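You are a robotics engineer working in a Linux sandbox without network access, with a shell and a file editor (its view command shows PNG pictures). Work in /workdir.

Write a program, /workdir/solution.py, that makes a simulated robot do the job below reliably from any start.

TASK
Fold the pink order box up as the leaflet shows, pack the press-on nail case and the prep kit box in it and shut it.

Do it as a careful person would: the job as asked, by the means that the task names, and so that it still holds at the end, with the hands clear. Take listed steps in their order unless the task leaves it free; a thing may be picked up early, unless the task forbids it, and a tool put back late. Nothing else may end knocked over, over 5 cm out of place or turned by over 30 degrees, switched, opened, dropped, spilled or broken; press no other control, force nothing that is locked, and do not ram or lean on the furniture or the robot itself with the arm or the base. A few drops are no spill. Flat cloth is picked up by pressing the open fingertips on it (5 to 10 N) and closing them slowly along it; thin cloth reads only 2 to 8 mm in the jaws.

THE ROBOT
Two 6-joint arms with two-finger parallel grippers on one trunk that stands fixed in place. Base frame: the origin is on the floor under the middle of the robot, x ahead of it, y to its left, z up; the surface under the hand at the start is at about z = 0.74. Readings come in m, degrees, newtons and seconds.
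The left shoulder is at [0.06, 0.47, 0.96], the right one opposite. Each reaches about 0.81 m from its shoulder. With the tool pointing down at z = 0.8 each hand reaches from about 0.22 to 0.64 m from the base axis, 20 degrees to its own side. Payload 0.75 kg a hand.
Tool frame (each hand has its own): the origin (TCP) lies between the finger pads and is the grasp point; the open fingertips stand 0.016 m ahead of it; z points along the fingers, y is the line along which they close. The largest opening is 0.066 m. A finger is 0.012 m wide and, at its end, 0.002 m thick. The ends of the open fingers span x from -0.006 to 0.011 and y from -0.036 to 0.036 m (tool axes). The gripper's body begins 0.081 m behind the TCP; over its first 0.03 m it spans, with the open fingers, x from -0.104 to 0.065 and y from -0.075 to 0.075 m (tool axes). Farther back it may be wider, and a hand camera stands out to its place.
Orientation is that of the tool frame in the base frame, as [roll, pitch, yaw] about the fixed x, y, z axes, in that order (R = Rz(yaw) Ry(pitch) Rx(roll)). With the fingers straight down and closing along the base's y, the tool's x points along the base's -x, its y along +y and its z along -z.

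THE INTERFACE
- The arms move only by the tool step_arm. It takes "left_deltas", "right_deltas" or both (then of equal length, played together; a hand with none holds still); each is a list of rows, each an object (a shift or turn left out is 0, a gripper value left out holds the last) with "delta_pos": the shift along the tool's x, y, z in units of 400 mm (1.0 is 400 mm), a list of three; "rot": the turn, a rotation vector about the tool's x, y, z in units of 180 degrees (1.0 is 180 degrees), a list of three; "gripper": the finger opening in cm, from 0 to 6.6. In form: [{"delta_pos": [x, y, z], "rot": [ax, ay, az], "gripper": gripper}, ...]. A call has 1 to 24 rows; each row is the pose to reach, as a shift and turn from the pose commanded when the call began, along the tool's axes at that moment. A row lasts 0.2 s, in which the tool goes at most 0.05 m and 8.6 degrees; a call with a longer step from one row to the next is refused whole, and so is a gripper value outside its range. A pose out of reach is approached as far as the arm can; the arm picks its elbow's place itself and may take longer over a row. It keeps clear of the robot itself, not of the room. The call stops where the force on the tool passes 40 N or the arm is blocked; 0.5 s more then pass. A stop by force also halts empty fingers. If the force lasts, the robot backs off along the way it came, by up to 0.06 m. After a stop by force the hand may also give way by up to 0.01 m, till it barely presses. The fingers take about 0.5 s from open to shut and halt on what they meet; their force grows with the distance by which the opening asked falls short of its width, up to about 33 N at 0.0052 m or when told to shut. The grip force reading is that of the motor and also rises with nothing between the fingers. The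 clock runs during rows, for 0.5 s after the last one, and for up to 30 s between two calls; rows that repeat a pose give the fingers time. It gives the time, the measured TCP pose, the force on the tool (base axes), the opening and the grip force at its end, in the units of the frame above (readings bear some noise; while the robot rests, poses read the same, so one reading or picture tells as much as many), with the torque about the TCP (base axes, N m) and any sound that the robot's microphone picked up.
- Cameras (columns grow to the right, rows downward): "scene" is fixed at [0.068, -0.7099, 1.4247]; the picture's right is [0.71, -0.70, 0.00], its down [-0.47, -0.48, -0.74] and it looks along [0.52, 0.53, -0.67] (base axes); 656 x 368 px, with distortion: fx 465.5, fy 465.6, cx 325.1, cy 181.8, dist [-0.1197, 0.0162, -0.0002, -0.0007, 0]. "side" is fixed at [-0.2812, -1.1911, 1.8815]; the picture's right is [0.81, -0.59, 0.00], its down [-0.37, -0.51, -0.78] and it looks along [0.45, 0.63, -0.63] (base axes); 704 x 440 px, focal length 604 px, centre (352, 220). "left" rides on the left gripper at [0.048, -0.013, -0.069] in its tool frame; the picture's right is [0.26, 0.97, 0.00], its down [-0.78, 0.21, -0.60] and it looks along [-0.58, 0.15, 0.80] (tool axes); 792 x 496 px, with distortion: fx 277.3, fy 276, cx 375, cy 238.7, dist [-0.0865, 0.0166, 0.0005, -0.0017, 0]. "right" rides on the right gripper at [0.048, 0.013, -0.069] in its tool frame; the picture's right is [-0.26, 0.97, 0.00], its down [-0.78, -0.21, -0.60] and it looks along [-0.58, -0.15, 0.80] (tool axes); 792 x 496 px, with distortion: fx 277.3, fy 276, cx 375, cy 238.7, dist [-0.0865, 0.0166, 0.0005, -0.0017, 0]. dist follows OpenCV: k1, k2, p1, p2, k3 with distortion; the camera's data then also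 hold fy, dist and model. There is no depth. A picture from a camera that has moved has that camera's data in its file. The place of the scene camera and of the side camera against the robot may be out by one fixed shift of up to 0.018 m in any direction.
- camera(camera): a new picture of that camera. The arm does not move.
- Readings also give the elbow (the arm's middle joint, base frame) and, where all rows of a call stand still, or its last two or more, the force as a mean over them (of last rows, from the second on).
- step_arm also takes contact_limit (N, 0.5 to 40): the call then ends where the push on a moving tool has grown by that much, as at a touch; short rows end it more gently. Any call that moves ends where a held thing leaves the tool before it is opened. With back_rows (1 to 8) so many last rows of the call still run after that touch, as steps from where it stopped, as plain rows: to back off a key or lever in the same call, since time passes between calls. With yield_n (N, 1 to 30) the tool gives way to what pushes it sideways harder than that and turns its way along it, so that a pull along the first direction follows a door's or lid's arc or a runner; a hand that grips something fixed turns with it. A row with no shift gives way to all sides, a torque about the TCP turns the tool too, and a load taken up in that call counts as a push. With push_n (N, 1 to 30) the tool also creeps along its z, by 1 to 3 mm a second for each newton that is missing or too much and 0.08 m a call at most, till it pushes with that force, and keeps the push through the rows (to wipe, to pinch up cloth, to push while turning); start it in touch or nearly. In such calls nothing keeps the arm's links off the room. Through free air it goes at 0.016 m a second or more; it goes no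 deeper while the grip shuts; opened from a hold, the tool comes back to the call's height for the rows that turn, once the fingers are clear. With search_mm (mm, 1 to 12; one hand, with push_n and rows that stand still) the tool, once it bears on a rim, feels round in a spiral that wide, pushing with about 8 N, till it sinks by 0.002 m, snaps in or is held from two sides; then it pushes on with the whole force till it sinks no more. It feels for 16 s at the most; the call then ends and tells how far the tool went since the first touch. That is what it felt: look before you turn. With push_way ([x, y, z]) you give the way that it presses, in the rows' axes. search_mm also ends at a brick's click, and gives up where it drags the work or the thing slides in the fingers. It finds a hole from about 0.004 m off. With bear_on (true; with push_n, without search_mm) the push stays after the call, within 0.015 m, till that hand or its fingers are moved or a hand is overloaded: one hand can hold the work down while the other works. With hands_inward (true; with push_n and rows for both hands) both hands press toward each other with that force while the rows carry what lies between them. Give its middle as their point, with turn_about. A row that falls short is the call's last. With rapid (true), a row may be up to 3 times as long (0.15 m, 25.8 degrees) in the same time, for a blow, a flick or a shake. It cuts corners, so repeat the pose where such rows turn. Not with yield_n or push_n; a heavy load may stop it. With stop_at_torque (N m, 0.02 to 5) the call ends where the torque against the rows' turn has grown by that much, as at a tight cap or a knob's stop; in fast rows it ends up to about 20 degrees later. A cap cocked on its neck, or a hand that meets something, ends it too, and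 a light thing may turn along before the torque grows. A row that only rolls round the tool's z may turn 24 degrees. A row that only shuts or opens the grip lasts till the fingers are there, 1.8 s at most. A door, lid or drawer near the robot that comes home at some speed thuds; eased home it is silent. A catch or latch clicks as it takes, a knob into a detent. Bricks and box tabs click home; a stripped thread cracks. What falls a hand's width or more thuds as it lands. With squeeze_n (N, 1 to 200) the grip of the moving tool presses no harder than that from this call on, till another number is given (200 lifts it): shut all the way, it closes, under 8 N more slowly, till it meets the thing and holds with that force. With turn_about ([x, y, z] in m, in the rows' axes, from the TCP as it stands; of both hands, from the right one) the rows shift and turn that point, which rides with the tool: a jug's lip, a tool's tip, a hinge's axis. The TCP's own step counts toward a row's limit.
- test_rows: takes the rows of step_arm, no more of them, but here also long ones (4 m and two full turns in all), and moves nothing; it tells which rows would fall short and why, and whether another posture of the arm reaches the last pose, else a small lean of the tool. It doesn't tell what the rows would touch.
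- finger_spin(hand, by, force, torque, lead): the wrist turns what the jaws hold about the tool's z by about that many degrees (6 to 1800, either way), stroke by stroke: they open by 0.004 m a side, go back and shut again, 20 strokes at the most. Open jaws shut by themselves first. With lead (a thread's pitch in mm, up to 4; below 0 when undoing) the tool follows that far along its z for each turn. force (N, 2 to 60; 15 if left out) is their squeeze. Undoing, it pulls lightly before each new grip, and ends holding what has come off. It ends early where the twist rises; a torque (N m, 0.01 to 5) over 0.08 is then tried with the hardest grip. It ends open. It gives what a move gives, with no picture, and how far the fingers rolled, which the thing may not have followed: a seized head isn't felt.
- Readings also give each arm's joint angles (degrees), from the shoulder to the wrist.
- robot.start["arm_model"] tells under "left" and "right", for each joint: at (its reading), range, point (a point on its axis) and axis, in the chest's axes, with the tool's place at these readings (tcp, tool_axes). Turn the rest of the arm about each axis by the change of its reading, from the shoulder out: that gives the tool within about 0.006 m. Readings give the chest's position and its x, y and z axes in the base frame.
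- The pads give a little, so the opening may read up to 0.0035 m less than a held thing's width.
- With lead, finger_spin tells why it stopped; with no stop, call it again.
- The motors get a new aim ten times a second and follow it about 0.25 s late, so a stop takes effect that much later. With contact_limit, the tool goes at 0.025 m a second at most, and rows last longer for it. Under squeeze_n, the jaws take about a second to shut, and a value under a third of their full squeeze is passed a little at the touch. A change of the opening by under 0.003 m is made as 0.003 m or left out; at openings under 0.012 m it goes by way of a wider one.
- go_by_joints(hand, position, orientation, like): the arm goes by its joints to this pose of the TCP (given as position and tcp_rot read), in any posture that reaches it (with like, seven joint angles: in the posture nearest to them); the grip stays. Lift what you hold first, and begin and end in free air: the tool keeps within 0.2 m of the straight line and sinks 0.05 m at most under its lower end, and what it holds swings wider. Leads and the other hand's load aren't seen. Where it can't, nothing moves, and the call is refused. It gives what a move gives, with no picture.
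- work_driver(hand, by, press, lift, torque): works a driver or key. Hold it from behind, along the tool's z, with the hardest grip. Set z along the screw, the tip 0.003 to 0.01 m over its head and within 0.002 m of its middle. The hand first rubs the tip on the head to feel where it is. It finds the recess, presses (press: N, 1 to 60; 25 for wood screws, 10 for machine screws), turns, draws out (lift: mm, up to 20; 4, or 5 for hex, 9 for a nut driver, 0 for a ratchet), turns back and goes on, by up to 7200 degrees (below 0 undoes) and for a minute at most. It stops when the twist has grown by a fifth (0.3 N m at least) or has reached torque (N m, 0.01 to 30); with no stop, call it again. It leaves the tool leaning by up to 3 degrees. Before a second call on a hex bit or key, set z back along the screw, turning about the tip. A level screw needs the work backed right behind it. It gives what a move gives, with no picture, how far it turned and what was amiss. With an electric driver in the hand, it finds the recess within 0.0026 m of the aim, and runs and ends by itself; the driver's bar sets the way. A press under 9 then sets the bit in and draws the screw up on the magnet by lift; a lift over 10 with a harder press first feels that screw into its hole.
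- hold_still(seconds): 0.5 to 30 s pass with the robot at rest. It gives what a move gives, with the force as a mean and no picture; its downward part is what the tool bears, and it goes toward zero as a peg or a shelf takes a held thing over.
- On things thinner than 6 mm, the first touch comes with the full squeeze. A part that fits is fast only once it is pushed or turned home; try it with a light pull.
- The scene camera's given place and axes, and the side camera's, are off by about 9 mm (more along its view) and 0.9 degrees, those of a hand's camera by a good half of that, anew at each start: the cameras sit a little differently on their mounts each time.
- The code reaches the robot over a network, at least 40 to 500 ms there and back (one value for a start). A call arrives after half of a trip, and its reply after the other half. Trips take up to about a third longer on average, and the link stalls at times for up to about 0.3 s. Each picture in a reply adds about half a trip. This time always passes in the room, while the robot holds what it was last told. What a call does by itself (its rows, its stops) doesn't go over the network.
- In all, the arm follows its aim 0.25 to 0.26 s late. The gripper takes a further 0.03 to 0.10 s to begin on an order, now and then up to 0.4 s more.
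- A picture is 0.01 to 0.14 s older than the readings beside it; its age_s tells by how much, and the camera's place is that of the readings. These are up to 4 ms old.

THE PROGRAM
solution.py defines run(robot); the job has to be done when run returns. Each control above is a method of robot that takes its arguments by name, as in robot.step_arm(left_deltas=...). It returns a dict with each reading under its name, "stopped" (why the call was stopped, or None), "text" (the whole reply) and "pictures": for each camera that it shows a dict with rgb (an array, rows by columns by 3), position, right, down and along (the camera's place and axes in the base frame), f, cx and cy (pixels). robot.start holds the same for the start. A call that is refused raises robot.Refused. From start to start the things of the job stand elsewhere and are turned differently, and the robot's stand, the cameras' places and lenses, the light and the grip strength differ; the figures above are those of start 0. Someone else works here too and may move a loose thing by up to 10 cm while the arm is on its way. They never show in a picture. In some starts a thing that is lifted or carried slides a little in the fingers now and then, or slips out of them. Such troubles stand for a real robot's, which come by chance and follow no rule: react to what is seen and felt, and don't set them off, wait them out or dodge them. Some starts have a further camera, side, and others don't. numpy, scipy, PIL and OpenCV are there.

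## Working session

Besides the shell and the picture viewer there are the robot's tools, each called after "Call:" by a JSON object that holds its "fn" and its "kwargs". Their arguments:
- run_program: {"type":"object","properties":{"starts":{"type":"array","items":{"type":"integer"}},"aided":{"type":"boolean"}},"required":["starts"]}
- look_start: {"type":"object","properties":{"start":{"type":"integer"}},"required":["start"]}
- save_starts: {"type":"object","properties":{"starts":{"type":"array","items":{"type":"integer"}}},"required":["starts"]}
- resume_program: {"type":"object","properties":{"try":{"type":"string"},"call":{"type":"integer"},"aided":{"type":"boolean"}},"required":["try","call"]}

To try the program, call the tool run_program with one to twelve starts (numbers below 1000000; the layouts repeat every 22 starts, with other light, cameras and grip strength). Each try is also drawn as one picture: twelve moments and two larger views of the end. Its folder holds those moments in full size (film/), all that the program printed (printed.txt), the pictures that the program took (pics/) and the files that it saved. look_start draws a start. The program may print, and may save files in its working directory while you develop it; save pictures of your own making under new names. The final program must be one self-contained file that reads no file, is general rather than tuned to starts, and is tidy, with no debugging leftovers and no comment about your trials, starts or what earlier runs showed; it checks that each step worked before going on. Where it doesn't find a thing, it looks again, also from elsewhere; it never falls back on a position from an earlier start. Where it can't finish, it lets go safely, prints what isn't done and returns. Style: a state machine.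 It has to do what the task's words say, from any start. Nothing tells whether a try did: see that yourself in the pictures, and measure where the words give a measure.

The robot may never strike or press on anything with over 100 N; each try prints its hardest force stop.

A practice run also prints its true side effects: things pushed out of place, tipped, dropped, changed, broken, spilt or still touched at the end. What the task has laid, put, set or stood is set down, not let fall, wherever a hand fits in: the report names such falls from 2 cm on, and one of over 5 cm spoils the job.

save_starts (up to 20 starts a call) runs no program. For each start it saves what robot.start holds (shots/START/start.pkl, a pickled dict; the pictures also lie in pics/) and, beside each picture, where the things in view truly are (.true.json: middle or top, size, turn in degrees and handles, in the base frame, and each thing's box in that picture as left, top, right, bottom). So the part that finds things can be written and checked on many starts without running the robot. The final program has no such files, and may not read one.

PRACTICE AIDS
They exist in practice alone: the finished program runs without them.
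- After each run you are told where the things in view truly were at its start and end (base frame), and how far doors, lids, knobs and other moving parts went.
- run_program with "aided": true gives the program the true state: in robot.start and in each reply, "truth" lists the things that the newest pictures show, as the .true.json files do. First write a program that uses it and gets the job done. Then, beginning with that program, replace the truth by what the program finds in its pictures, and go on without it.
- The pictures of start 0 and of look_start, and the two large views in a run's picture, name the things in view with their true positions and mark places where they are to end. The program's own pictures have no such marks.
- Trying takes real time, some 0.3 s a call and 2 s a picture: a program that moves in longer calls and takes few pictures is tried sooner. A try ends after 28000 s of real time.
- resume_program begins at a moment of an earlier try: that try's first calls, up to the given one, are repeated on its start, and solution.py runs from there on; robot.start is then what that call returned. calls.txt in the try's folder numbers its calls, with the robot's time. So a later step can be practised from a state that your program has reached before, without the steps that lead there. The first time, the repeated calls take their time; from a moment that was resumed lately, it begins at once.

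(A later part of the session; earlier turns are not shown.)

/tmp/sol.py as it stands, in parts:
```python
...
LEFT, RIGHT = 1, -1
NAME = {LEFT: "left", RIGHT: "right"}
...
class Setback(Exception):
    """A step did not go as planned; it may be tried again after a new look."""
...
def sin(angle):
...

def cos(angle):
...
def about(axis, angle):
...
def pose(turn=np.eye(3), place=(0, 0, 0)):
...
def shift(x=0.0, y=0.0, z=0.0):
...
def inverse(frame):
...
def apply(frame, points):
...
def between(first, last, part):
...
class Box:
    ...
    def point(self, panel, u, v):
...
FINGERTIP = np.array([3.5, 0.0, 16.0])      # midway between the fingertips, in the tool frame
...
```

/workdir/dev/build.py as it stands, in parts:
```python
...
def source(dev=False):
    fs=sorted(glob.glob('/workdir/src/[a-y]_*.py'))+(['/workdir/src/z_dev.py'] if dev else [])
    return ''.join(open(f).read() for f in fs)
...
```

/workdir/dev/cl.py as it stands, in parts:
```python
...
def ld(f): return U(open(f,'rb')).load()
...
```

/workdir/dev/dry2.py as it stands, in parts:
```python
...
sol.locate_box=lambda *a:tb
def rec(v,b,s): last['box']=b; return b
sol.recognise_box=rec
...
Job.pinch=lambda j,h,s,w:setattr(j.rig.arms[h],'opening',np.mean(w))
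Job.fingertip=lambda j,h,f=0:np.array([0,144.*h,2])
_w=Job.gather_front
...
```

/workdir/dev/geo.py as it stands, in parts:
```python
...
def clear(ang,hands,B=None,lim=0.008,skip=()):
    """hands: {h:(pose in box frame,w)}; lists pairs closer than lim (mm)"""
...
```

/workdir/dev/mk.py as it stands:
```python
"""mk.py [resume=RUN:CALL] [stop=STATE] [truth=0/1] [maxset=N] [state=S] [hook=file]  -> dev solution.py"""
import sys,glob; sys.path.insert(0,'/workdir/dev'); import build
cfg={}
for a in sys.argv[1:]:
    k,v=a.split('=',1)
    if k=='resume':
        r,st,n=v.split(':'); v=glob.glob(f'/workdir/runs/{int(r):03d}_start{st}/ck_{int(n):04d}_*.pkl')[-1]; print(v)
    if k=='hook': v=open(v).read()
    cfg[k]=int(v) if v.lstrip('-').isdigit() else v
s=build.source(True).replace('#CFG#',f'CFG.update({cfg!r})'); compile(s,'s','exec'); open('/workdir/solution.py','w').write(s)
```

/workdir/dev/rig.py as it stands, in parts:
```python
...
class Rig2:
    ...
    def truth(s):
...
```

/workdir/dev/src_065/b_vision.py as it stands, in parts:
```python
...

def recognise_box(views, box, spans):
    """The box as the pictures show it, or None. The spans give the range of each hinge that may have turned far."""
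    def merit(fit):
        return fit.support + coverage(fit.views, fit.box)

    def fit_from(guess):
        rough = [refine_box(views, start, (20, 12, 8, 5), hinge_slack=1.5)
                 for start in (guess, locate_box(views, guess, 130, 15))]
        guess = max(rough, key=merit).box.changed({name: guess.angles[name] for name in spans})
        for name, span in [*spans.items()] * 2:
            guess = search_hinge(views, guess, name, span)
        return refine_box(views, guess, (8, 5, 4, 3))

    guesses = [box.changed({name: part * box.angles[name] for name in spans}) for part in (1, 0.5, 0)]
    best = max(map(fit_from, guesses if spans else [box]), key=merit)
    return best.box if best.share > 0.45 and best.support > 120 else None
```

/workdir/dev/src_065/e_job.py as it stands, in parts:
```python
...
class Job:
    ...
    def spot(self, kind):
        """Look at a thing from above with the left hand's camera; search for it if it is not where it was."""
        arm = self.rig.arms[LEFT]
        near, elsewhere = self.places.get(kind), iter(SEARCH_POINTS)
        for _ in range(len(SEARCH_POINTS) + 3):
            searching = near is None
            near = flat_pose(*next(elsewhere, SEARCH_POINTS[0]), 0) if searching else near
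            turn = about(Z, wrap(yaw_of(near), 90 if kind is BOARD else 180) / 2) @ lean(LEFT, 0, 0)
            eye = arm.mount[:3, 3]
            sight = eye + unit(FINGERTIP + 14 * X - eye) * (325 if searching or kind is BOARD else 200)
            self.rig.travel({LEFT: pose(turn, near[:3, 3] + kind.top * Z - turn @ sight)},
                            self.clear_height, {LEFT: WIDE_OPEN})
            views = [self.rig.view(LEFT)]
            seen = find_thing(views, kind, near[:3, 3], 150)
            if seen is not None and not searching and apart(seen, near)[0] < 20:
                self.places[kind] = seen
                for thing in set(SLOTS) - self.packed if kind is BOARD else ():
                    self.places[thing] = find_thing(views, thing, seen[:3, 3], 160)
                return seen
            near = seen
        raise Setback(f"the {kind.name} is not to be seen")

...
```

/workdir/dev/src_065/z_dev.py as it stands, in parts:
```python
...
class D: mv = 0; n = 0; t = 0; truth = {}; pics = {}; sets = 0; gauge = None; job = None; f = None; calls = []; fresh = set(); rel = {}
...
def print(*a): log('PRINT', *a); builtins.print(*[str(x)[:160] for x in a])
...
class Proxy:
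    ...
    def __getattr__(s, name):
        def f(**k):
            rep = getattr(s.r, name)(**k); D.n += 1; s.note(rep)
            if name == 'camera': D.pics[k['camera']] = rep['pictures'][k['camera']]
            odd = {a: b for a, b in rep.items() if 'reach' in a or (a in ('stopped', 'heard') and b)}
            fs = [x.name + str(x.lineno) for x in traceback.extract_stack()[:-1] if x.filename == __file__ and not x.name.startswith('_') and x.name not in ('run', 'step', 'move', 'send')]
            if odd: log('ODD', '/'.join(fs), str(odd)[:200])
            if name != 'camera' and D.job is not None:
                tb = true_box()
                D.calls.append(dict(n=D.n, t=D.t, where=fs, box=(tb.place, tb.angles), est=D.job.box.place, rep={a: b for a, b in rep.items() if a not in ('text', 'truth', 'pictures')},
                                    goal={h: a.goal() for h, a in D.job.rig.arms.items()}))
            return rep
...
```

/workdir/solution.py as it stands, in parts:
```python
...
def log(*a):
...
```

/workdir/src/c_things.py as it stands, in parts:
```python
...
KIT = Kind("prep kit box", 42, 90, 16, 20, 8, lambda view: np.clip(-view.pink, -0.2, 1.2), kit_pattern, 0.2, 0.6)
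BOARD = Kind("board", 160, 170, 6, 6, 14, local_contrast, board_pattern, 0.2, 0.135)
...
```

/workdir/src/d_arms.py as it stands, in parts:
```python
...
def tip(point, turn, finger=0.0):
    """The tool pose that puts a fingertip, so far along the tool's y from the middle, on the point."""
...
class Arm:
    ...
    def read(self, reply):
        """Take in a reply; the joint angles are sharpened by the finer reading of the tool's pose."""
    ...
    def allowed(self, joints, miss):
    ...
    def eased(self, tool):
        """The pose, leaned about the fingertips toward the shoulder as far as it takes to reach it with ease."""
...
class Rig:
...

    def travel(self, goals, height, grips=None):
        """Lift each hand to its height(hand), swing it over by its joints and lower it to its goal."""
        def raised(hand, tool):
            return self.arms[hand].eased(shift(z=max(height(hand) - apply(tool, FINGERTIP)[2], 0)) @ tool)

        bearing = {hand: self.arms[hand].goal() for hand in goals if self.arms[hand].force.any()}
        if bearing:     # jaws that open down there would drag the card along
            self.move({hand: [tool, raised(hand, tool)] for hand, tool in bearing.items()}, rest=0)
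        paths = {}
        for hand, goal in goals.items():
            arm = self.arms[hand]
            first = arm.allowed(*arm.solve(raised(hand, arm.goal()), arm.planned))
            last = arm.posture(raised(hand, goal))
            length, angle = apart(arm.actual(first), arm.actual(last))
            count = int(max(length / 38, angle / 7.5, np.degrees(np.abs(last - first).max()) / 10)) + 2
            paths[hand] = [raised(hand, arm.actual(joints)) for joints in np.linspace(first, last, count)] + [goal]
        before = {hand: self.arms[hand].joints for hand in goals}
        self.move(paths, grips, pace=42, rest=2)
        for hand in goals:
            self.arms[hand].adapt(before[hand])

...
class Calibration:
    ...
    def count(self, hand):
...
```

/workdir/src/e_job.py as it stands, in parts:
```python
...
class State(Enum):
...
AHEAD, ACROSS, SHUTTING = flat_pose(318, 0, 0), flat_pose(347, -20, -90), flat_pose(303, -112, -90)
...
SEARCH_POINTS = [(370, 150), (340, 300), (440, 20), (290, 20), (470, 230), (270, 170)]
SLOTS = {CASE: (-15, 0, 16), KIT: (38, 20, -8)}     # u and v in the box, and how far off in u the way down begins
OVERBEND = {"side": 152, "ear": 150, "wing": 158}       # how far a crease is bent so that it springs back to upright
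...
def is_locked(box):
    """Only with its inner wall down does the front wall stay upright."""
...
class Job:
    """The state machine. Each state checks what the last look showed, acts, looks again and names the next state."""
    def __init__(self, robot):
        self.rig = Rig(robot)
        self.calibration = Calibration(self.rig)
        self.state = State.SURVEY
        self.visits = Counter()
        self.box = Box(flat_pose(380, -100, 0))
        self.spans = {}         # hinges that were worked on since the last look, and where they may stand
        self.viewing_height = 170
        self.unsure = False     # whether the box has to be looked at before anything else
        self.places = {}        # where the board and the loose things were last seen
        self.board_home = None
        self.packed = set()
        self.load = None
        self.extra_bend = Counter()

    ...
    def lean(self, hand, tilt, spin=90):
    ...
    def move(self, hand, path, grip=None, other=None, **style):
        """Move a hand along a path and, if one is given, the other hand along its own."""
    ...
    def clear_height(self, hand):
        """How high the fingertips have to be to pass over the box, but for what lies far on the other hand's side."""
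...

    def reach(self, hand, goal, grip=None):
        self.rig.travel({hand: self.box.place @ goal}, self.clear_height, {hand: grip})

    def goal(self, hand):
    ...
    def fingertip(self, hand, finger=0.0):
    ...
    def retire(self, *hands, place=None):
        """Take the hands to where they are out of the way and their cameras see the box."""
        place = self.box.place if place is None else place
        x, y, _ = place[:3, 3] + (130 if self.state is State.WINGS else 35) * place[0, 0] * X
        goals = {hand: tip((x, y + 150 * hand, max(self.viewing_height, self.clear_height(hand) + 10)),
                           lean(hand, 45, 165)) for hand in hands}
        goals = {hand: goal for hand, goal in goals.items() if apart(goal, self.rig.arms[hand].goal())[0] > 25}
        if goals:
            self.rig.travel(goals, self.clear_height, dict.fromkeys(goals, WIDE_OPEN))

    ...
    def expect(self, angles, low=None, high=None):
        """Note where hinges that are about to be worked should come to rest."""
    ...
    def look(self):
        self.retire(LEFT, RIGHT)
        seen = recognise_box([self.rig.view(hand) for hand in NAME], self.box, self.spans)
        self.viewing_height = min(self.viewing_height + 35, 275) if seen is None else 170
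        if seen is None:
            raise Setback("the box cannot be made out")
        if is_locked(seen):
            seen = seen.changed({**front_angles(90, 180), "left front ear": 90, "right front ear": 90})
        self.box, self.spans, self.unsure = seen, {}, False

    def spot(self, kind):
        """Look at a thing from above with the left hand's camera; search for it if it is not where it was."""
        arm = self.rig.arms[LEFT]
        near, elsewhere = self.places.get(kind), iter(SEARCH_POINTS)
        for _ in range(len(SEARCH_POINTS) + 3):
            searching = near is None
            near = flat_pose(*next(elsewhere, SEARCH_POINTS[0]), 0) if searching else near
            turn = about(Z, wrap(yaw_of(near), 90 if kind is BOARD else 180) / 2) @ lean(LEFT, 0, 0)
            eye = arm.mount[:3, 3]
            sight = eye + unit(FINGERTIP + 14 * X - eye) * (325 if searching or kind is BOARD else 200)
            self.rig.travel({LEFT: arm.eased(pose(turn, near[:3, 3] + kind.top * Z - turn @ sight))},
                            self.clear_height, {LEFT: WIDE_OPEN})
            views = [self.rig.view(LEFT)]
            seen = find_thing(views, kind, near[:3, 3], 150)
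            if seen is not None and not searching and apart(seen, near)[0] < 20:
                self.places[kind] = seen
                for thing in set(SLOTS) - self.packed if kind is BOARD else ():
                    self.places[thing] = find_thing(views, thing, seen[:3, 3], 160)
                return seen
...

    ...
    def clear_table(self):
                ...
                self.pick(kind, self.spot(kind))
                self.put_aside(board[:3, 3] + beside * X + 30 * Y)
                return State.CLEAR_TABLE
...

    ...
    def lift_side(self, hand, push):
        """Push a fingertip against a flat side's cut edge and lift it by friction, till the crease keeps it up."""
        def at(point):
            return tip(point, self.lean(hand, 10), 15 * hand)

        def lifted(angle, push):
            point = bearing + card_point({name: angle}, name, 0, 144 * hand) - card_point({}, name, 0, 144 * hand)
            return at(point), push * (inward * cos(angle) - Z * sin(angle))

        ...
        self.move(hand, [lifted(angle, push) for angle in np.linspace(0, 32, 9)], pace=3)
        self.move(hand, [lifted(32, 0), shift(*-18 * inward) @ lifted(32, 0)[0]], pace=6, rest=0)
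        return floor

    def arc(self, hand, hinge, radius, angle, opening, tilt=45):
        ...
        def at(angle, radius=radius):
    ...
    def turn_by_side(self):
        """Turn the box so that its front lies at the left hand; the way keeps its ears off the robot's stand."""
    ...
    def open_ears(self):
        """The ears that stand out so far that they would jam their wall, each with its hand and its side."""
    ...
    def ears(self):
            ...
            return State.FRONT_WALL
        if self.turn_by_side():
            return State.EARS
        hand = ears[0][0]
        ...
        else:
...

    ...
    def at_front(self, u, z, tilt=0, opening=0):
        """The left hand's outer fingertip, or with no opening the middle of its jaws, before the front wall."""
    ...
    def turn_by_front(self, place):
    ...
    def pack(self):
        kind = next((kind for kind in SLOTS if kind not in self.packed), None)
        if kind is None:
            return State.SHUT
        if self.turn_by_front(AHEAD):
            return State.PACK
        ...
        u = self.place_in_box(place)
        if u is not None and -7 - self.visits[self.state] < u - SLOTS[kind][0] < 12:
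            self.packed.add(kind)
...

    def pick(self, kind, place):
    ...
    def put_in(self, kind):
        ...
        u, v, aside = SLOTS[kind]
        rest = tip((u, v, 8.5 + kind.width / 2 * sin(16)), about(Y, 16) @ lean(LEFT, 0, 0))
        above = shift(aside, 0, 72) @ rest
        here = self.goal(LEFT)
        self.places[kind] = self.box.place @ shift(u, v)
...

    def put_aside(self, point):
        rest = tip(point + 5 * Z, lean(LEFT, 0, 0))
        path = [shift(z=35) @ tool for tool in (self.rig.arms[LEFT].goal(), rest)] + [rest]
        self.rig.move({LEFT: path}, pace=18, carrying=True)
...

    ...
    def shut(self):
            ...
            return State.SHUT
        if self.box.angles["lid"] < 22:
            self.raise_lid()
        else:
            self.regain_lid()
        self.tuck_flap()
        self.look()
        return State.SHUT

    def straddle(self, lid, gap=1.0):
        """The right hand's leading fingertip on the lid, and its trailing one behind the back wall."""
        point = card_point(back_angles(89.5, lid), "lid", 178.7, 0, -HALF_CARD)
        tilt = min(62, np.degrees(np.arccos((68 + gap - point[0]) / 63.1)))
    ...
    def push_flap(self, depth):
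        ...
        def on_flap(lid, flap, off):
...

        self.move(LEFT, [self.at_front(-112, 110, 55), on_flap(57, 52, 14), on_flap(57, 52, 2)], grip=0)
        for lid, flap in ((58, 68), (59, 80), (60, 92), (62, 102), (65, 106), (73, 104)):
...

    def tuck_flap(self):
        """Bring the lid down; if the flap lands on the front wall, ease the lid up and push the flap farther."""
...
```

```bash
cd /workdir/dev; grep -H "ODD.*stopped in" ../runs/066*/log.txt | grep -v "shut1" | grep -v "held thing" | cut -c9-140; for s in 224 226; do echo == $s; grep -A9 "STEP SHUT 2 " ../runs/066_start$s/log.txt | cut -c1-215| grep -v FIND; done; echo; for s in 110 118 120; do grep -A14 "STEP SHUT 2 " ../runs/065_start$s/log.txt | grep LOOK | sed 's/fw=.*iw=[0-9]*//; s/ls=.*rw=[0-9]*//' | cut -c1-150; done; echo; grep -A16 "STEP SIDES 1 " ../runs/066_start107/log.txt | grep -v "STEP\|PRINT" | cut -c1-150
```

```text
066_start107/log.txt:[109 356] ODD sides1352/bend_over1318 {'stopped': 'stopped in row 4 (left hand): the force on the tool passed i
066_start225/log.txt:[70 206] ODD sides1346/lift_side1299 {'stopped': 'stopped in row 8 (right hand): the force on the tool passed i
066_start225/log.txt:[165 492] ODD front_wall1454 {'stopped': 'stopped in row 7 (left hand): the force on the tool passed its limit 
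== 224
[316 890] STEP SHUT 2 real 913
[350 959] LOOK true (308.3 -95.9 -90.0) fw=90 wt=88 iw=91 bw=51 lid=46 f=53 ls=90 rs=90 lfe=90 rfe=90 lbe=87 rbe=88 lw=96 rw=96 | err (1.1 -0.1 0.4) lid-3 f+4 sup 125/246 2.7s 
[350 959] STEP SHUT 3 real 994
[373 1012] LOOK true (307.3 -95.9 -90.0) fw=90 wt=88 iw=91 bw=88 lid=89 f=90 ls=90 rs=90 lfe=90 rfe=90 lbe=90 rbe=90 lw=95 rw=95 | err (2.3 0.7 -0.1) bw+8 lid-6 f-18 lbe-5 rbe-6 sup 201/423 2.5s 
[373 1012] STEP SHUT 4 real 1054
[373 1012] STEP PRESS_LID 1 real 1054
[383 1036] LOOK true (307.3 -94.9 -90.0) fw=90 wt=88 iw=91 bw=88 lid=92 f=88 ls=90 rs=90 lfe=90 rfe=90 lbe=90 rbe=90 lw=95 rw=95 | err (0.5 1.1 0.1) lid-5 f-22 lbe-6 rbe-6 sup 262/381 2.8s 
[383 1036] STEP TIDY 1 real 1073
[390 1062] STEP TIDY 2 real 1090
== 226
[334 970] STEP SHUT 2 real 989
[368 1040] LOOK true (307.4 -110.1 -88.7) fw=90 wt=88 iw=91 bw=88 lid=89 f=90 ls=90 rs=90 lfe=90 rfe=90 lbe=90 rbe=90 lw=92 rw=92 | err (-1.1 0.5 -0.8) f-23 lbe-6 rbe-4 sup 308/448 2.6s 
[368 1040] STEP SHUT 3 real 1076
[368 1040] STEP PRESS_LID 1 real 1076
[377 1063] LOOK true (307.4 -109.1 -88.7) fw=90 wt=88 iw=91 bw=88 lid=92 f=88 ls=90 rs=90 lfe=90 rfe=90 lbe=90 rbe=90 lw=92 rw=92 | err (0.7 0.0 -0.6) bw-10 lid+4 f-49 lbe-5 rbe-4 sup 290/447 2.5s 
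[377 1063] STEP SHUT 4 real 1095
[377 1063] STEP PRESS_LID 2 real 1095
[386 1086] LOOK true (307.4 -109.1 -88.7) fw=90 wt=88 iw=91 bw=88 lid=92 f=88 ls=90 rs=90 lfe=90 rfe=90 lbe=90 rbe=90 lw=92 rw=92 | err (-0.3 0.4 -0.8) bw+4 lid-7 f-17 lbe-8 rbe-4 sup 293/446 2.7s 
[386 1086] STEP TIDY 1 real 1115

[428 1176] LOOK true (301.3 -109.2 -90.7)  bw=51 lid=48 f=43  | err (1.1 2.8 0.5) wt+3 lid-3 sup 145/257 2.1s 
[451 1230] LOOK true (303.3 -109.3 -90.7)  bw=51 lid=50 f=42  | err (1.2 2.7 0.2) wt+3 lid-3 lw+3 sup 145/256 2.1s 
[474 1285] LOOK true (304.3 -109.3 -90.7)  bw=51 lid=51 f=42  | err (1.1 2.8 0.1) wt+4 iw-3 bw+3 lid-4 lw+5 sup 143/255 2.0s 
[497 1339] LOOK true (306.3 -109.3 -91.7)  bw=88 lid=90 f=89  | err (-0.1 1.9 0.4) wt+4 iw-3 lid-4 f-22 lbe-6 lw+5 sup 305/416 2.2s 
[506 1363] LOOK true (306.3 -109.3 -91.7)  bw=88 lid=92 f=88  | err (-0.3 2.4 0.4) wt+4 iw-3 lid-5 f-23 lbe-6 lw+5 sup 290/388 2.1s 
[355 936] LOOK none; true (304.6 -109.2 -90.0)  bw=51 lid=48 f=42 
[358 941] LOOK true (304.6 -109.2 -90.0)  bw=51 lid=48 f=42  | err (1.9 1.2 0.1) wt+3 iw-3 sup 132/274 2.3s 
[381 990] LOOK none; true (304.6 -110.2 -89.0)  bw=51 lid=49 f=42 
[384 995] LOOK true (304.6 -110.2 -89.0)  bw=51 lid=49 f=42  | err (1.3 0.9 -0.5) wt+4 iw-3 f-3 sup 135/281 2.2s 
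[407 1044] LOOK true (304.6 -110.2 -89.0)  bw=51 lid=50 f=43  | err (1.3 0.3 -0.6) wt+4 iw-3 f+10 rw+4 sup 122/261 2.4s 
[430 1094] LOOK true (304.6 -108.2 -90.0)  bw=87 lid=88 f=91  | err (4.6 0.6 -0.9) fw-6 wt+4 iw-3 bw+10 lid-8 f-21 lbe-4 rbe-4 rw+5 sup 139/381 2.0s 
[366 1113] LOOK true (301.7 -110.3 -90.1)  bw=51 lid=49 f=42  | err (1.5 1.6 0.0) wt+3 lid-3 f+4 rw-3 sup 132/262 2.4s 
[389 1173] LOOK true (302.7 -111.3 -90.1)  bw=88 lid=90 f=89  | err (-0.6 0.8 -0.6) wt+3 lid-4 f-23 lbe-5 lw+3 sup 269/399 2.2s 
[398 1199] LOOK true (302.7 -110.3 -90.1)  bw=88 lid=92 f=88  | err (4.0 0.8 -0.3) wt+3 bw+10 lid-10 f-16 lbe-4 rbe-3 lw+3 sup 211/435 2.2s 
[413 1246] LOOK true (302.7 -110.3 -90.1)  bw=88 lid=92 f=88  | err (4.6 0.7 -0.3) wt+3 bw+10 lid-10 f-17 lbe-4 rbe-4 lw+3 sup 191/441 0.2s 

[66 190] LOOK true (322.1 3.0 1.5)  | err (0.3 0.2 -0.6) lbe+3 sup 615/844 1.8s 
[83 257] LOOK true (323.1 2.0 1.5) rs=91 rfe=-26 rbe=-26 | err (0.9 0.6 -0.3) lbe+3 sup 580/741 1.6s 
[99 324] LOOK true (325.1 2.1 0.5) rs=91 rfe=-26 rbe=-26 | err (0.0 -0.2 0.2) lbe+3 sup 550/722 1.8s 
[109 356] ODD sides1352/bend_over1318 {'stopped': 'stopped in row 4 (left hand): the force on the tool passed its limit at 49 N (the readings are from
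[109 356] SETBACK at  true (332.0 -9.0 -1.0) ls=34 rs=90 rfe=-26 rbe=-26
[116 368] LOOK true (354.8 38.3 9.5) ls=11 rs=79 rfe=-26 rbe=-25 | err (1.6 -1.0 -0.2) ls-12 lfe+8 lbe+7 sup 519/826 1.8s 
[129 421] LOOK true (354.8 37.3 9.5) ls=11 rs=91 rfe=-26 rbe=-26 | err (0.8 -0.1 -0.1) lfe+5 lbe+7 sup 582/852 1.6s 
[145 487] LOOK true (356.9 35.3 9.5) ls=92 rs=91 lfe=-30 rfe=-26 lbe=-30 rbe=-26 | err (1.1 -0.6 -0.8)  sup 552/725 1.7s 
```

```bash
cd /workdir/dev; python3 cl.py 66 107 100 114 | cut -c1-150; python3 cl.py 66 225 66 70 | cut -c1-150;  python3 cl.py 66 225 163 165 | cut -c1-170; python3 cl.py 66 224 329 347 | cut -c1-150; cat an9.py; python3 an9.py '066*' | cut -c1-150
```

```text
100 hold_down1117/press907 B328,1,0 L(35,151,171.2) e(0,0,1) w66 R(1,-16,26.0) e(1,-2,1) w0 rs=91 rfe=-26 rbe=-26
101 hold_down1117/press908 B328,1,0 R(0,-17,4.5) e(0,-2,-0) w0 
102 ift_side1295/reach1093 B328,1,0 L(1,141,62.0) e(2,-0,43) w30 
103 ift_side1295/reach1093 B328,1,0 L(1,141,21.4) e(2,-0,3) w30 
104 lift_side1296          B328,1,0 L(1,137,4.9) e(1,-0,4) w31 
105 lift_side1299          B329,-2,0 L(3,127,8.1) e(4,-4,5) w34 R(0,-16,4.4) e(1,-5,-1) w0 ls=2
106 lift_side1304          B329,-2,0 L(-7,107,33.9) e(-5,-11,-1) w30 ls=0
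107 lift_side1305          B329,-2,0 L(-1,135,34.0) e(0,-1,-1) w30 
108                        B329,-3,0 L(2,123,38.0) e(4,16,-8) w33 R(1,-16,4.5) e(1,-6,-0) w0 ls=26
109 bend_over1318          B332,-9,-1 L(2,116,48.3) e(8,72,14) w35 R(0,-14,5.6) e(4,-10,1) w0 ls=34
110                        B332,-8,-1 L(2,115,47.7) e(-0,1,-1) w49 R(-0,-14,6.7) e(-0,2,1) w0 ls=25
111                        B327,29,2 L(3,109,88.7) e(-9,-3,-13) w48 R(4,-41,18.0) e(0,11,12) w0 fw=-9 iw=5 bw=3
112                        B333,31,1 L(-0,112,97.6) e(-4,2,-4) w49 R(-4,-72,63.1) e(-2,-1,-4) w0 wt=-2 iw=-1 bw=-2 ls=22 rs=73
113 retire1127             B358,37,9 L(22,113,169.3) e(-2,1,-1) w66 R(-26,-185,169.2) e(-1,-0,-1) w66 fw=-0 wt=0 ls=11 rs=79
114 retire1127             B358,37,9 
66 hold_down1117/press908 B322,-5,3 L(41,148,168.9) e(-1,1,-1) w66 R(-3,-19,4.6) e(-2,-4,-0) w0 rs=90 rfe=-24 rbe=-24
67 ift_side1295/reach1093 B322,-5,3 L(-1,136,63.3) e(-2,-4,45) w31 
68 ift_side1295/reach1093 B322,-5,3 L(-1,137,23.6) e(-2,-3,5) w31 
69 lift_side1296          B322,-5,3 L(-1,135,4.5) e(-2,-1,4) w31 
70 lift_side1299          B323,-14,1 L(-1,129,8.9) e(3,-7,6) w31 R(-1,-14,6.2) e(-0,-7,1) w0 
163 reach1093              B344,-19,-89 L(-202,2,34.0) e(-4,-3,1) w66 R(-2,-86,52.2) e(1,-3,-9) w2 ls=89 rs=86 lfe=85 rfe=85 lbe=85 rbe=88
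164 reach1093              B344,-19,-89 L(-201,2,33.1) e(-3,-2,0) w66 
165                        B344,-19,-89 L(-168,6,26.8) e(-16,2,-1) w65 
329 raise_lid1701          B308,-108,-89 L(-62,0,27.4) e(-2,-0,-3) w8 R(70,0,86.7) e(1,0,4) w64 fw=90 wt=89 iw=91 bw=90 lid=14 f=52 ls=90 rs=90 lfe=90
330 raise_lid1702          B310,-110,-89 L(-62,-1,30.7) e(-0,1,1) w8 R(67,-1,83.4) e(0,1,5) w64 lid=18
331 raise_lid1703          B310,-104,-89 L(-55,-0,31.6) e(1,2,2) w25 R(73,-2,83.2) e(0,1,4) w64 lid=12
332 raise_lid1704          B308,-109,-89 L(-63,2,59.3) e(-3,1,-3) w25 lid=17
333 raise_lid1706          B308,-109,-89 R(50,0,70.0) e(3,1,2) w64 lid=54
334 tuck_flap1737          B308,-107,-89 L(-120,1,75.4) e(1,0,0) w24 R(51,-0,70.9) e(1,0,3) w64 
335 tuck_flap1739          B308,-107,-89 L(-121,1,75.3) e(0,0,0) w24 
336 flap1740/push_flap1727 B310,-102,-90 L(-60,-0,116.1) e(-4,3,-6) w0 R(55,1,76.3) e(1,3,8) w64 lid=44 f=86
337 flap1740/push_flap1730 B310,-101,-89 L(-53,1,109.2) e(-1,2,-1) w0 f=97
338 flap1740/push_flap1730 B309,-102,-89 L(-51,1,102.7) e(-1,1,-0) w0 R(54,1,75.9) e(0,2,8) w64 lid=47 f=102
339 flap1740/push_flap1730 B309,-102,-89 L(-46,-0,95.0) e(-1,1,-1) w0 R(54,0,74.6) e(-0,2,8) w64 lid=49 f=110
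340 flap1740/push_flap1730 B309,-102,-89 L(-41,-1,87.4) e(-2,0,-1) w0 R(53,0,73.3) e(-0,2,7) w64 lid=52 f=115
341 flap1740/push_flap1730 B309,-102,-89 L(-40,-1,80.4) e(-1,0,-2) w0 R(52,0,71.8) e(-1,2,7) w64 lid=56 f=118
342 flap1740/push_flap1730 B309,-102,-89 L(-44,-1,63.4) e(-1,0,-3) w0 R(49,0,66.7) e(-2,2,7) w64 lid=65
343 flap1740/push_flap1731 B309,-101,-89 L(-60,-1,62.4) e(-2,0,-6) w0 R(49,1,65.5) e(-2,2,7) w65 lid=67 f=96
344 flap1740/push_flap1732 B309,-101,-89 L(-180,-1,112.1) e(0,-1,2) w0 R(50,0,64.2) e(-2,2,6) w64 f=60
345 tuck_flap1741          B309,-101,-89 R(50,0,55.9) e(-2,2,7) w64 lid=83 f=55
346 tuck_flap1744          B309,-96,-90 R(88,-0,119.0) e(2,0,-0) w64 bw=63 lid=53 f=53
347 look1159/retire1127    B309,-96,-90 L(-135,-3,171.5) e(-0,-2,1) w66 R(165,-0,172.1) e(-0,0,2) w64 bw=51 lid=46
from cl import *
for d in sorted(f for g in sys.argv[1:] for f in glob.glob(f'/workdir/runs/{g}')):
    C=ld(d+'/calls.pkl'); G=ld(sorted(glob.glob(d+'/ck_*.pkl'))[-1])[1]; seq=[]; o=f"{d.split('/')[-1]:12}"
    for c in C:
        if any(w.startswith('lift_side') for w in c['where']) and not any(w.startswith('reach') for w in c['where']): seq.append(c); continue
        if len(seq)==4:
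            P=seq[0]['box'][0]; h=max(NAME,key=lambda h:abs(apply(inverse(G@P)@seq[0]['hand'][h],FINGERTIP)[1]))
            z=[apply(s['hand'][h],FINGERTIP+15*h*Y)[2] for s in seq]; a=[s['box'][1][NAME[h]+' side'] for s in seq]
            o+=f" | {NAME[h][0]} z{z[0]:.1f} rise{z[1]-z[0]:.1f} a{a[1]:.1f} {'ok' if a[2]>15 else 'FAIL'}"
        seq=[]
    print(o)
066_start100 | r z0.7 rise3.4 a2.4 ok | l z1.7 rise2.0 a1.6 ok
066_start104 | r z1.4 rise2.6 a2.6 ok | l z1.4 rise0.6 a0.2 ok
066_start107 | r z0.6 rise2.2 a1.2 FAIL | r z0.5 rise1.4 a1.5 ok | l z2.3 rise2.5 a1.6 FAIL | l z2.2 rise3.1 a1.8 FAIL | l z2.3 rise4.7 a13.1 ok
066_start220 | r z1.5 rise3.3 a0.5 ok | l z0.6 rise2.8 a2.7 ok
066_start224 | r z0.9 rise1.1 a0.5 FAIL | l z1.9 rise1.1 a0.9 ok
066_start225 | r z0.6 rise3.4 a0.6 ok | l z1.6 rise1.1 a1.3 ok
066_start226 | r z0.9 rise3.5 a2.1 FAIL | r z1.0 rise3.2 a5.3 ok | l z1.5 rise3.0 a2.5 ok
066_start231 | r z0.7 rise2.0 a1.5 ok | l z1.7 rise3.1 a2.2 FAIL
066_start233 | r z0.9 rise2.9 a1.7 FAIL | l z1.8 rise2.9 a2.5 ok
066_start236 | r z0.7 rise0.7 a0.7 ok | l z1.9 rise2.9 a2.2 FAIL | l z1.9 rise3.0 a2.4 ok
066_start239 | r z0.1 rise1.4 a1.0 ok | l z1.2 rise2.2 a1.8 ok
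066_start7   | r z0.1 rise2.4 a1.1 FAIL | r z0.4 rise2.2 a0.5 ok | l z2.3 rise2.7 a2.7 ok
```

```bash
cd /workdir/dev; cat > an13.py <<'E'
from cl import *
R=[]
for d in sorted(f for g in sys.argv[1:] for f in glob.glob(f'/workdir/runs/{g}')):
    C=ld(d+'/calls.pkl'); seq=[]
    for c in C:
        if any(w.startswith('lift_side') for w in c['where']) and not any(w.startswith('reach') for w in c['where']): seq.append(c); continue
        if len(seq)>=3:
            E=inverse(seq[0]['est']); h=max(NAME,key=lambda h:abs(apply(E@seq[0]['hand'][h],FINGERTIP)[1]))
            e=[apply(E@s['hand'][h],FINGERTIP)-apply(E@s['goal'][h],FINGERTIP) for s in seq]
            R.append((round(seq[2]['box'][1][NAME[h]+' side']),round(-h*e[2][1]*cos(32)-e[2][2]*sin(32),1),NAME[h][0]))
        seq=[]
print('ok',sorted(float(r[1]) for r in R if r[0]>15)); print('fail',sorted((float(r[1]),r[0],r[2]) for r in R if r[0]<=15))
E
python3 an13.py '06[456]*'; python3 - <<'E'
from cl import *
import re
for d in sorted(glob.glob('/workdir/runs/066*')):
    C=ld(d+'/calls.pkl'); o=d[-8:]
    for c in C:
        if c['where'] and c['where'][-1] in('front_wall1454',):
            E=inverse(c['est']); o+=f" entry L{apply(E@c['hand'][1],FINGERTIP).round()} e{(apply(E@c['hand'][1],FINGERTIP)-apply(E@c['goal'][1],FINGERTIP)).round()} Rz{apply(E@c['hand'][-1],FINGERTIP)[2]:.0f} F{np.round(c['rep']['left_contact_force'])} fw{c['box'][1]['front wall']:.0f}"
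    for w in ('raise_lid1706','tuck_flap1739','push_flap1727'):
        c=next((c for c in C if c['where'] and c['where'][-1]==w),None); E=inverse(c['est'])
        o+=f" | y{c['box'][0][1,3]:.0f} lid{c['box'][1]['lid']:.0f} f{c['box'][1]['flap']:.0f}"
    print(o)
E
```

```text
ok [-0.8, -0.7, -0.5, -0.5, -0.5, -0.4, -0.4, -0.4, -0.3, -0.3, -0.3, -0.2, -0.2, -0.2, -0.2, -0.2, -0.2, -0.2, -0.1, -0.1, -0.1, -0.1, -0.1, -0.1, -0.1, -0.1, 0.0, -0.0, 0.1, 0.1, 0.1, 0.1, 0.1, 0.2, 0.2, 0.2, 0.2, 0.2, 0.2, 0.3, 0.3, 0.3, 0.3, 0.4, 0.4, 0.5, 0.5, 0.6, 0.6, 0.7, 5.3]
fail [(6.8, 4, 'r'), (7.0, 3, 'r'), (7.7, 0, 'r'), (7.7, 6, 'l'), (7.8, 0, 'r'), (7.9, 2, 'r'), (8.4, 0, 'r'), (8.4, 3, 'l'), (8.5, 0, 'r'), (8.5, 1, 'r'), (8.5, 2, 'r'), (8.8, 0, 'r'), (9.0, 0, 'r'), (9.2, 0, 'l'), (9.4, 4, 'l'), (10.0, 0, 'l'), (10.2, 0, 'l'), (10.4, 0, 'l'), (10.5, 0, 'l')]
start100 entry L[-150.    1.   30.] e[1. 1. 2.] Rz55 F[-6.  3.  3.] fw1 | y-111 lid55 f52 | y-109 lid54 f52 | y-109 lid54 f52
start104 entry L[-151.    2.   29.] e[-0.  2.  0.] Rz58 F[-4.  5.  4.] fw0 | y-111 lid56 f53 | y-109 lid54 f53 | y-109 lid54 f53
start107 entry L[-156.    3.   28.] e[-5.  3. -0.] Rz56 F[-5. 11. 10.] fw0 | y-106 lid22 f127 | y-106 lid22 f127 | y-106 lid22 f127
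start220 entry L[-148.    0.   30.] e[2. 0. 2.] Rz52 F[-3.  4.  3.] fw2 | y-109 lid56 f52 | y-106 lid54 f52 | y-105 lid54 f52
start224 entry L[-151.   -1.   28.] e[-1. -1. -0.] Rz53 F[-3.  4.  3.] fw1 | y-109 lid54 f52 | y-107 lid52 f52 | y-102 lid44 f86
start225 entry L[-166.    2.   27.] e[-16.   2.  -1.] Rz52 F[ 0. -2.  2.] fw1 entry L[-153.   -1.   28.] e[-2. -1. -0.] Rz59 F[-4.  4.  3.] fw1 | y-109 lid56 f46 | y-107 lid56 f46 | y-107 lid56 f50
start226 entry L[-149.    2.   31.] e[1. 2. 2.] Rz55 F[-4.  4.  3.] fw2 | y-113 lid56 f49 | y-110 lid55 f49 | y-110 lid55 f50
start231 entry L[-150.    0.   28.] e[1. 0. 0.] Rz55 F[-4.  3.  3.] fw1 | y-110 lid56 f50 | y-109 lid55 f50 | y-108 lid55 f52
start233 entry L[-148.    0.   30.] e[2. 0. 1.] Rz55 F[-4.  5.  4.] fw1 | y-107 lid56 f52 | y-105 lid54 f52 | y-103 lid53 f65
start236 entry L[-150.    0.   30.] e[0. 0. 1.] Rz55 F[-5.  4.  3.] fw2 | y-113 lid24 f135 | y-113 lid24 f135 | y-113 lid24 f135
start239 entry L[-149.    1.   28.] e[1. 1. 0.] Rz54 F[-4.  4.  4.] fw1 | y-111 lid55 f51 | y-108 lid54 f51 | y-108 lid54 f59
6_start7 entry L[-147.   -0.   30.] e[ 3. -0.  2.] Rz53 F[-5.  5.  2.] fw2 | y-113 lid56 f53 | y-111 lid55 f53 | y-111 lid55 f53
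```

```bash
cd /workdir; python3 - <<'E'
def sub(f,a,b):
    s=open(f).read(); assert s.count(a)==1,(f,a,s.count(a)); open(f,'w').write(s.replace(a,b))
b='src/b_vision.py'; c='src/c_things.py'; d='src/d_arms.py'; e='src/e_job.py'; z='src/z_dev.py'
sub(b,'def recognise_box(views, box, spans):','def recognise_box(views, box, spans, strictness=1.0):')
sub(b,'best.share > 0.45 and best.support > 120 else','min(best.share / 0.45, best.support / 120) > strictness else')
sub(e,'        self.viewing_height = 170\n','        self.vain_looks = 0     # each makes the next look higher and less strict\n')
sub(e,'max(self.viewing_height, self.clear_height(hand) + 10)','max(170 + 35 * self.vain_looks, self.clear_height(hand) + 10)')
sub(e,'''self.box, self.spans)
        self.viewing_height = min(self.viewing_height + 35, 275) if seen is None else 170
''','''self.box, self.spans, 0.88 ** self.vain_looks)
        self.vain_looks = self.vain_looks % 3 + 1 if seen is None else 0
''')
sub(e,'KIT: (38, 20, -8)','KIT: (38, 4, -8)')
sub(e,'''        rest = tip((u, v, 8.5 + kind.width / 2 * sin(16)), about(Y, 16) @ lean(LEFT, 0, 0))
''','''        rest = tip((u, v, 8.5 + kind.width / 2 * sin(16)), about(Y, 16) @ lean(LEFT, 0, 0))
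        rest = inverse(self.box.place) @ self.rig.arms[LEFT].eased(self.box.place @ rest)
''')
sub(e,'''{LEFT: arm.eased(pose(turn, near[:3, 3] + kind.top * Z - turn @ sight))},''','''{LEFT: pose(turn, near[:3, 3] + kind.top * Z - turn @ sight)},''')
sub(d,'''            first = arm.allowed(''','''            if apply(goal, FINGERTIP)[2] - abs(goal[2, 1]) * grips[hand] / 2 < -3:
                raise Setback(f"the {arm.name} hand would meet the table")
            first = arm.allowed(''')
sub(d,'''np.linspace(first, last, count)] + [goal]
''','''np.linspace(first, last, count)]
            paths[hand] += [between(paths[hand][-1], arm.eased(goal), part) for part in (0.6, 0.85, 1)]
''')
sub(d,'def travel(self, goals, height, grips=None):','def travel(self, goals, height, grips):')
sub(e,'def reach(self, hand, goal, grip=None):','def reach(self, hand, goal, grip):')
sub(e,'''        def at(point):
            return tip(point, self.lean(hand, 10), 15 * hand)
''','''        def at(point, tilt=10):
            return tip(point, self.lean(hand, tilt), 15 * hand)
''')
sub(e,'return at(point), push *','return at(point, 10 + min(angle, 8)), push *')
sub(e,'''pace=3)
        self.move(hand, [lifted(32, 0), shift(*-18 * inward) @ lifted(32, 0)[0]], pace=6, rest=0)
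''','''pace=3)
        slipped = (self.fingertip(hand) - apply(self.goal(hand), FINGERTIP)) @ inward > 4.5
        self.move(hand, [lifted(32, 0), shift(*-18 * inward) @ lifted(32, 0)[0]], pace=6, rest=0)
        if slipped:
            raise Setback("the card's edge slipped off the fingertip")
''')
sub(e,'''        kind = next((kind for kind in SLOTS if kind not in self.packed), None)
        if kind is None:
            return State.SHUT
''','''        kind = KIT if self.open_ears() else next((kind for kind in SLOTS if kind not in self.packed), None)
        if kind is None:
            return State.SHUT
''')
sub(e,'''        if u is not None and -7''','''        if self.open_ears():        # they can be folded again only with the kit out of their way
            self.packed.clear()
            if u is None:
                return State.EARS
            self.pick(kind, place)
            self.put_aside(kind, self.places[BOARD][:3, 3] + BOARD.top * Z)
            return State.PACK
        if u is not None and -7''')
sub(e,'''    def put_aside(self, point):
''','''    def put_aside(self, kind, point):
        self.places[kind] = shift(*point[:2])
''')
sub(e,'self.put_aside(board[:3, 3]','self.put_aside(kind, board[:3, 3]')
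sub(e,'path = [shift(z=35) @ tool','path = [shift(z=75) @ tool')
sub(e,'''        if self.box.angles["lid"] < 22:
''','''        if self.box.angles["lid"] < 22 or self.box.angles["back wall"] < 30:
''')
sub(e,'''        self.tuck_flap()
        self.look()
''','''        self.tuck_flap()
        self.look()
        if self.box.angles["back wall"] < 30:       # an ear that stands out jams it
            self.expect({NAME[side] + " back ear": 75 for side in NAME}, low=30)
            self.unsure = True
            return State.PACK
''')
sub(e,'self.at_front(-112, 110, 55), on_flap(57, 52, 14),','self.at_front(-112, 130, 55), on_flap(57, 52, 24),')
sub(z,"D.calls.append(dict(n=D.n,","D.calls.append(dict(cen={k: v['centre'] for k, v in D.truth.items() if 'centre' in v}, n=D.n,")
E
grep -n "open_ears" src/e_job.py; cd dev; ONLY="SHUT" python3 dry2.py 7 | tail -12 | cut -c1-200; sed -n '/def front_wall/,/def gather_front/p' ../src/e_job.py | grep -n "z=26"; grep -h "LOOK true" ../runs/066*/log.txt | grep "lw=9.*rw=9" | grep -v " lid=" | grep -o "lbe=.*sup" | sed 's/lw=.*)//' | tr '\n' ';' | cut -c1-900
```

```text
416:    def open_ears(self):
423:        ears = self.open_ears()
567:        if self.open_ears():
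637:        kind = KIT if self.open_ears() else next((kind for kind in SLOTS if kind not in self.packed), None)
645:        if self.open_ears():        # they can be folded again only with the kit out of their way
{'SURVEY': 15, 'CLEAR_TABLE': 32, 'FETCH_BLANK': 57, 'SIDES': 78} 182
18:            self.move(RIGHT, [shift(z=26) @ grip], carrying=True)
lbe=85 rbe=87  fw+4 sup;lbe=85 rbe=87   sup;lbe=86 rbe=88  fw+4 sup;lbe=86 rbe=87  f+3 sup;lbe=85 rbe=86  fw+4 iw-3 sup;lbe=68 rbe=86  lbe+16 sup;lbe=86 rbe=87  iw-3 sup;lbe=85 rbe=87  f+3 sup;lbe=86 rbe=87  fw+4 rbe-3 sup;lbe=85 rbe=87   sup;lbe=85 rbe=87   sup;lbe=83 rbe=87  rw+3 sup;lbe=85 rbe=86   sup;lbe=85 rbe=86   sup;lbe=85 rbe=87  fw+5 sup;lbe=84 rbe=87   sup;lbe=85 rbe=87  iw-4 sup;lbe=85 rbe=87  iw-4 f-3 lfe-8 rfe-7 sup;lbe=83 rbe=86  wt+3 f+3 sup;lbe=86 rbe=87  fw+5 lbe-3 rbe-3 sup;lbe=75 rbe=87   sup;lbe=85 rbe=87  iw-3 sup;lbe=82 rbe=87  f+3 sup;lbe=85 rbe=88   sup;lbe=84 rbe=87  rw+3 sup;Traceback (most recent call last):
  File "/workdir/dev/dry2.py", line 51, in <module>
    try: job.run()
         ~~~~~~~^^
  File "/tmp/sol.py", line 1052, in run
    self.step()
    ~~~~~~~~~^^
  File "/tmp/sol.py", line 1066, in step
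    self.state = getattr(self, self.state.name.lower())()
                 ~~~~~~~~~~~~~~~~~~~~~~~~~~~~~~~~~~~~~~^^
  File "/tmp/sol.py", line 1359, in sides
    self.look()
    ~~~~~~~~~^^
  File "/tmp/sol.py", line 1163, in look
    seen = recognise_box([self.rig.view(hand) for hand in NAME], self.box, self.spans, 0.88 ** self.vain_looks)
TypeError: rec() takes 3 positional arguments but 4 were given
```

```bash
cd /workdir; python3 - <<'E'
def sub(f,a,b):
    s=open(f).read(); assert s.count(a)==1,(f,a,s.count(a)); open(f,'w').write(s.replace(a,b))
e='src/e_job.py'
sub(e,'shift(z=26) @ grip','shift(z=34) @ grip')
sub(e,'''        if self.turn_by_side():
            return State.EARS''','''        if self.turn_by_front(ACROSS) if is_locked(self.box) else self.turn_by_side():
            return State.EARS''')
sub('dev/dry2.py','def rec(v,b,s):','def rec(v,b,s,k):')
sub('dev/dry2.py','Job.fingertip=lambda j,h,f=0:np.array([0,144.*h,2])','Job.fingertip=lambda j,h,f=0:np.array([0,144.*h,2])')
E
cat > dev/h_ear.py <<'E'
_h = int(round(D.robot.start['left_position'][0] * 1e4)) + int(round(D.robot.start['right_position'][1] * 1e4))
_left = [_h % 3 == 0]
log('SAB ear', _left); builtins.print('SAB', _left)
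_pi = Job.put_in
def _put(j, kind):
    old = SLOTS[KIT]
    if _left[0] and kind is KIT: _left[0] = False; SLOTS[KIT] = (39, 27, -8)
    try: _pi(j, kind)
    finally: SLOTS[KIT] = old
Job.put_in = _put
E
cd dev; ONLY="SHUT SIDES" python3 dry2.py 7 | tail -12 | cut -c1-200; cd ..; python3 dev/mk.py truth=0 maxset=12 hook=dev/h_ear.py
```

```text
The box is folded, packed and shut.
SHUT:shut1684/turn_by_front1526/grip_front1519 lrail:slab=5
SHUT:shut1684/turn_by_front1527/carry1369 lrail:slab=6
SHUT:shut1687/raise_lid1712/reach1096 lf+:front=-1 lf-:inner=-1 lf+:top=2 lf-:top=2 lf+:inner=6
{'SURVEY': 15, 'CLEAR_TABLE': 32, 'FETCH_BLANK': 57, 'SIDES': 148, 'EARS': 190, 'FRONT_WALL': 52, 'INNER_WALL': 51, 'PRESS_WALL': 35, 'BACK_WALL': 58, 'WINGS': 132, 'PACK': 62, 'SHUT': 109, 'PRESS_LID
```

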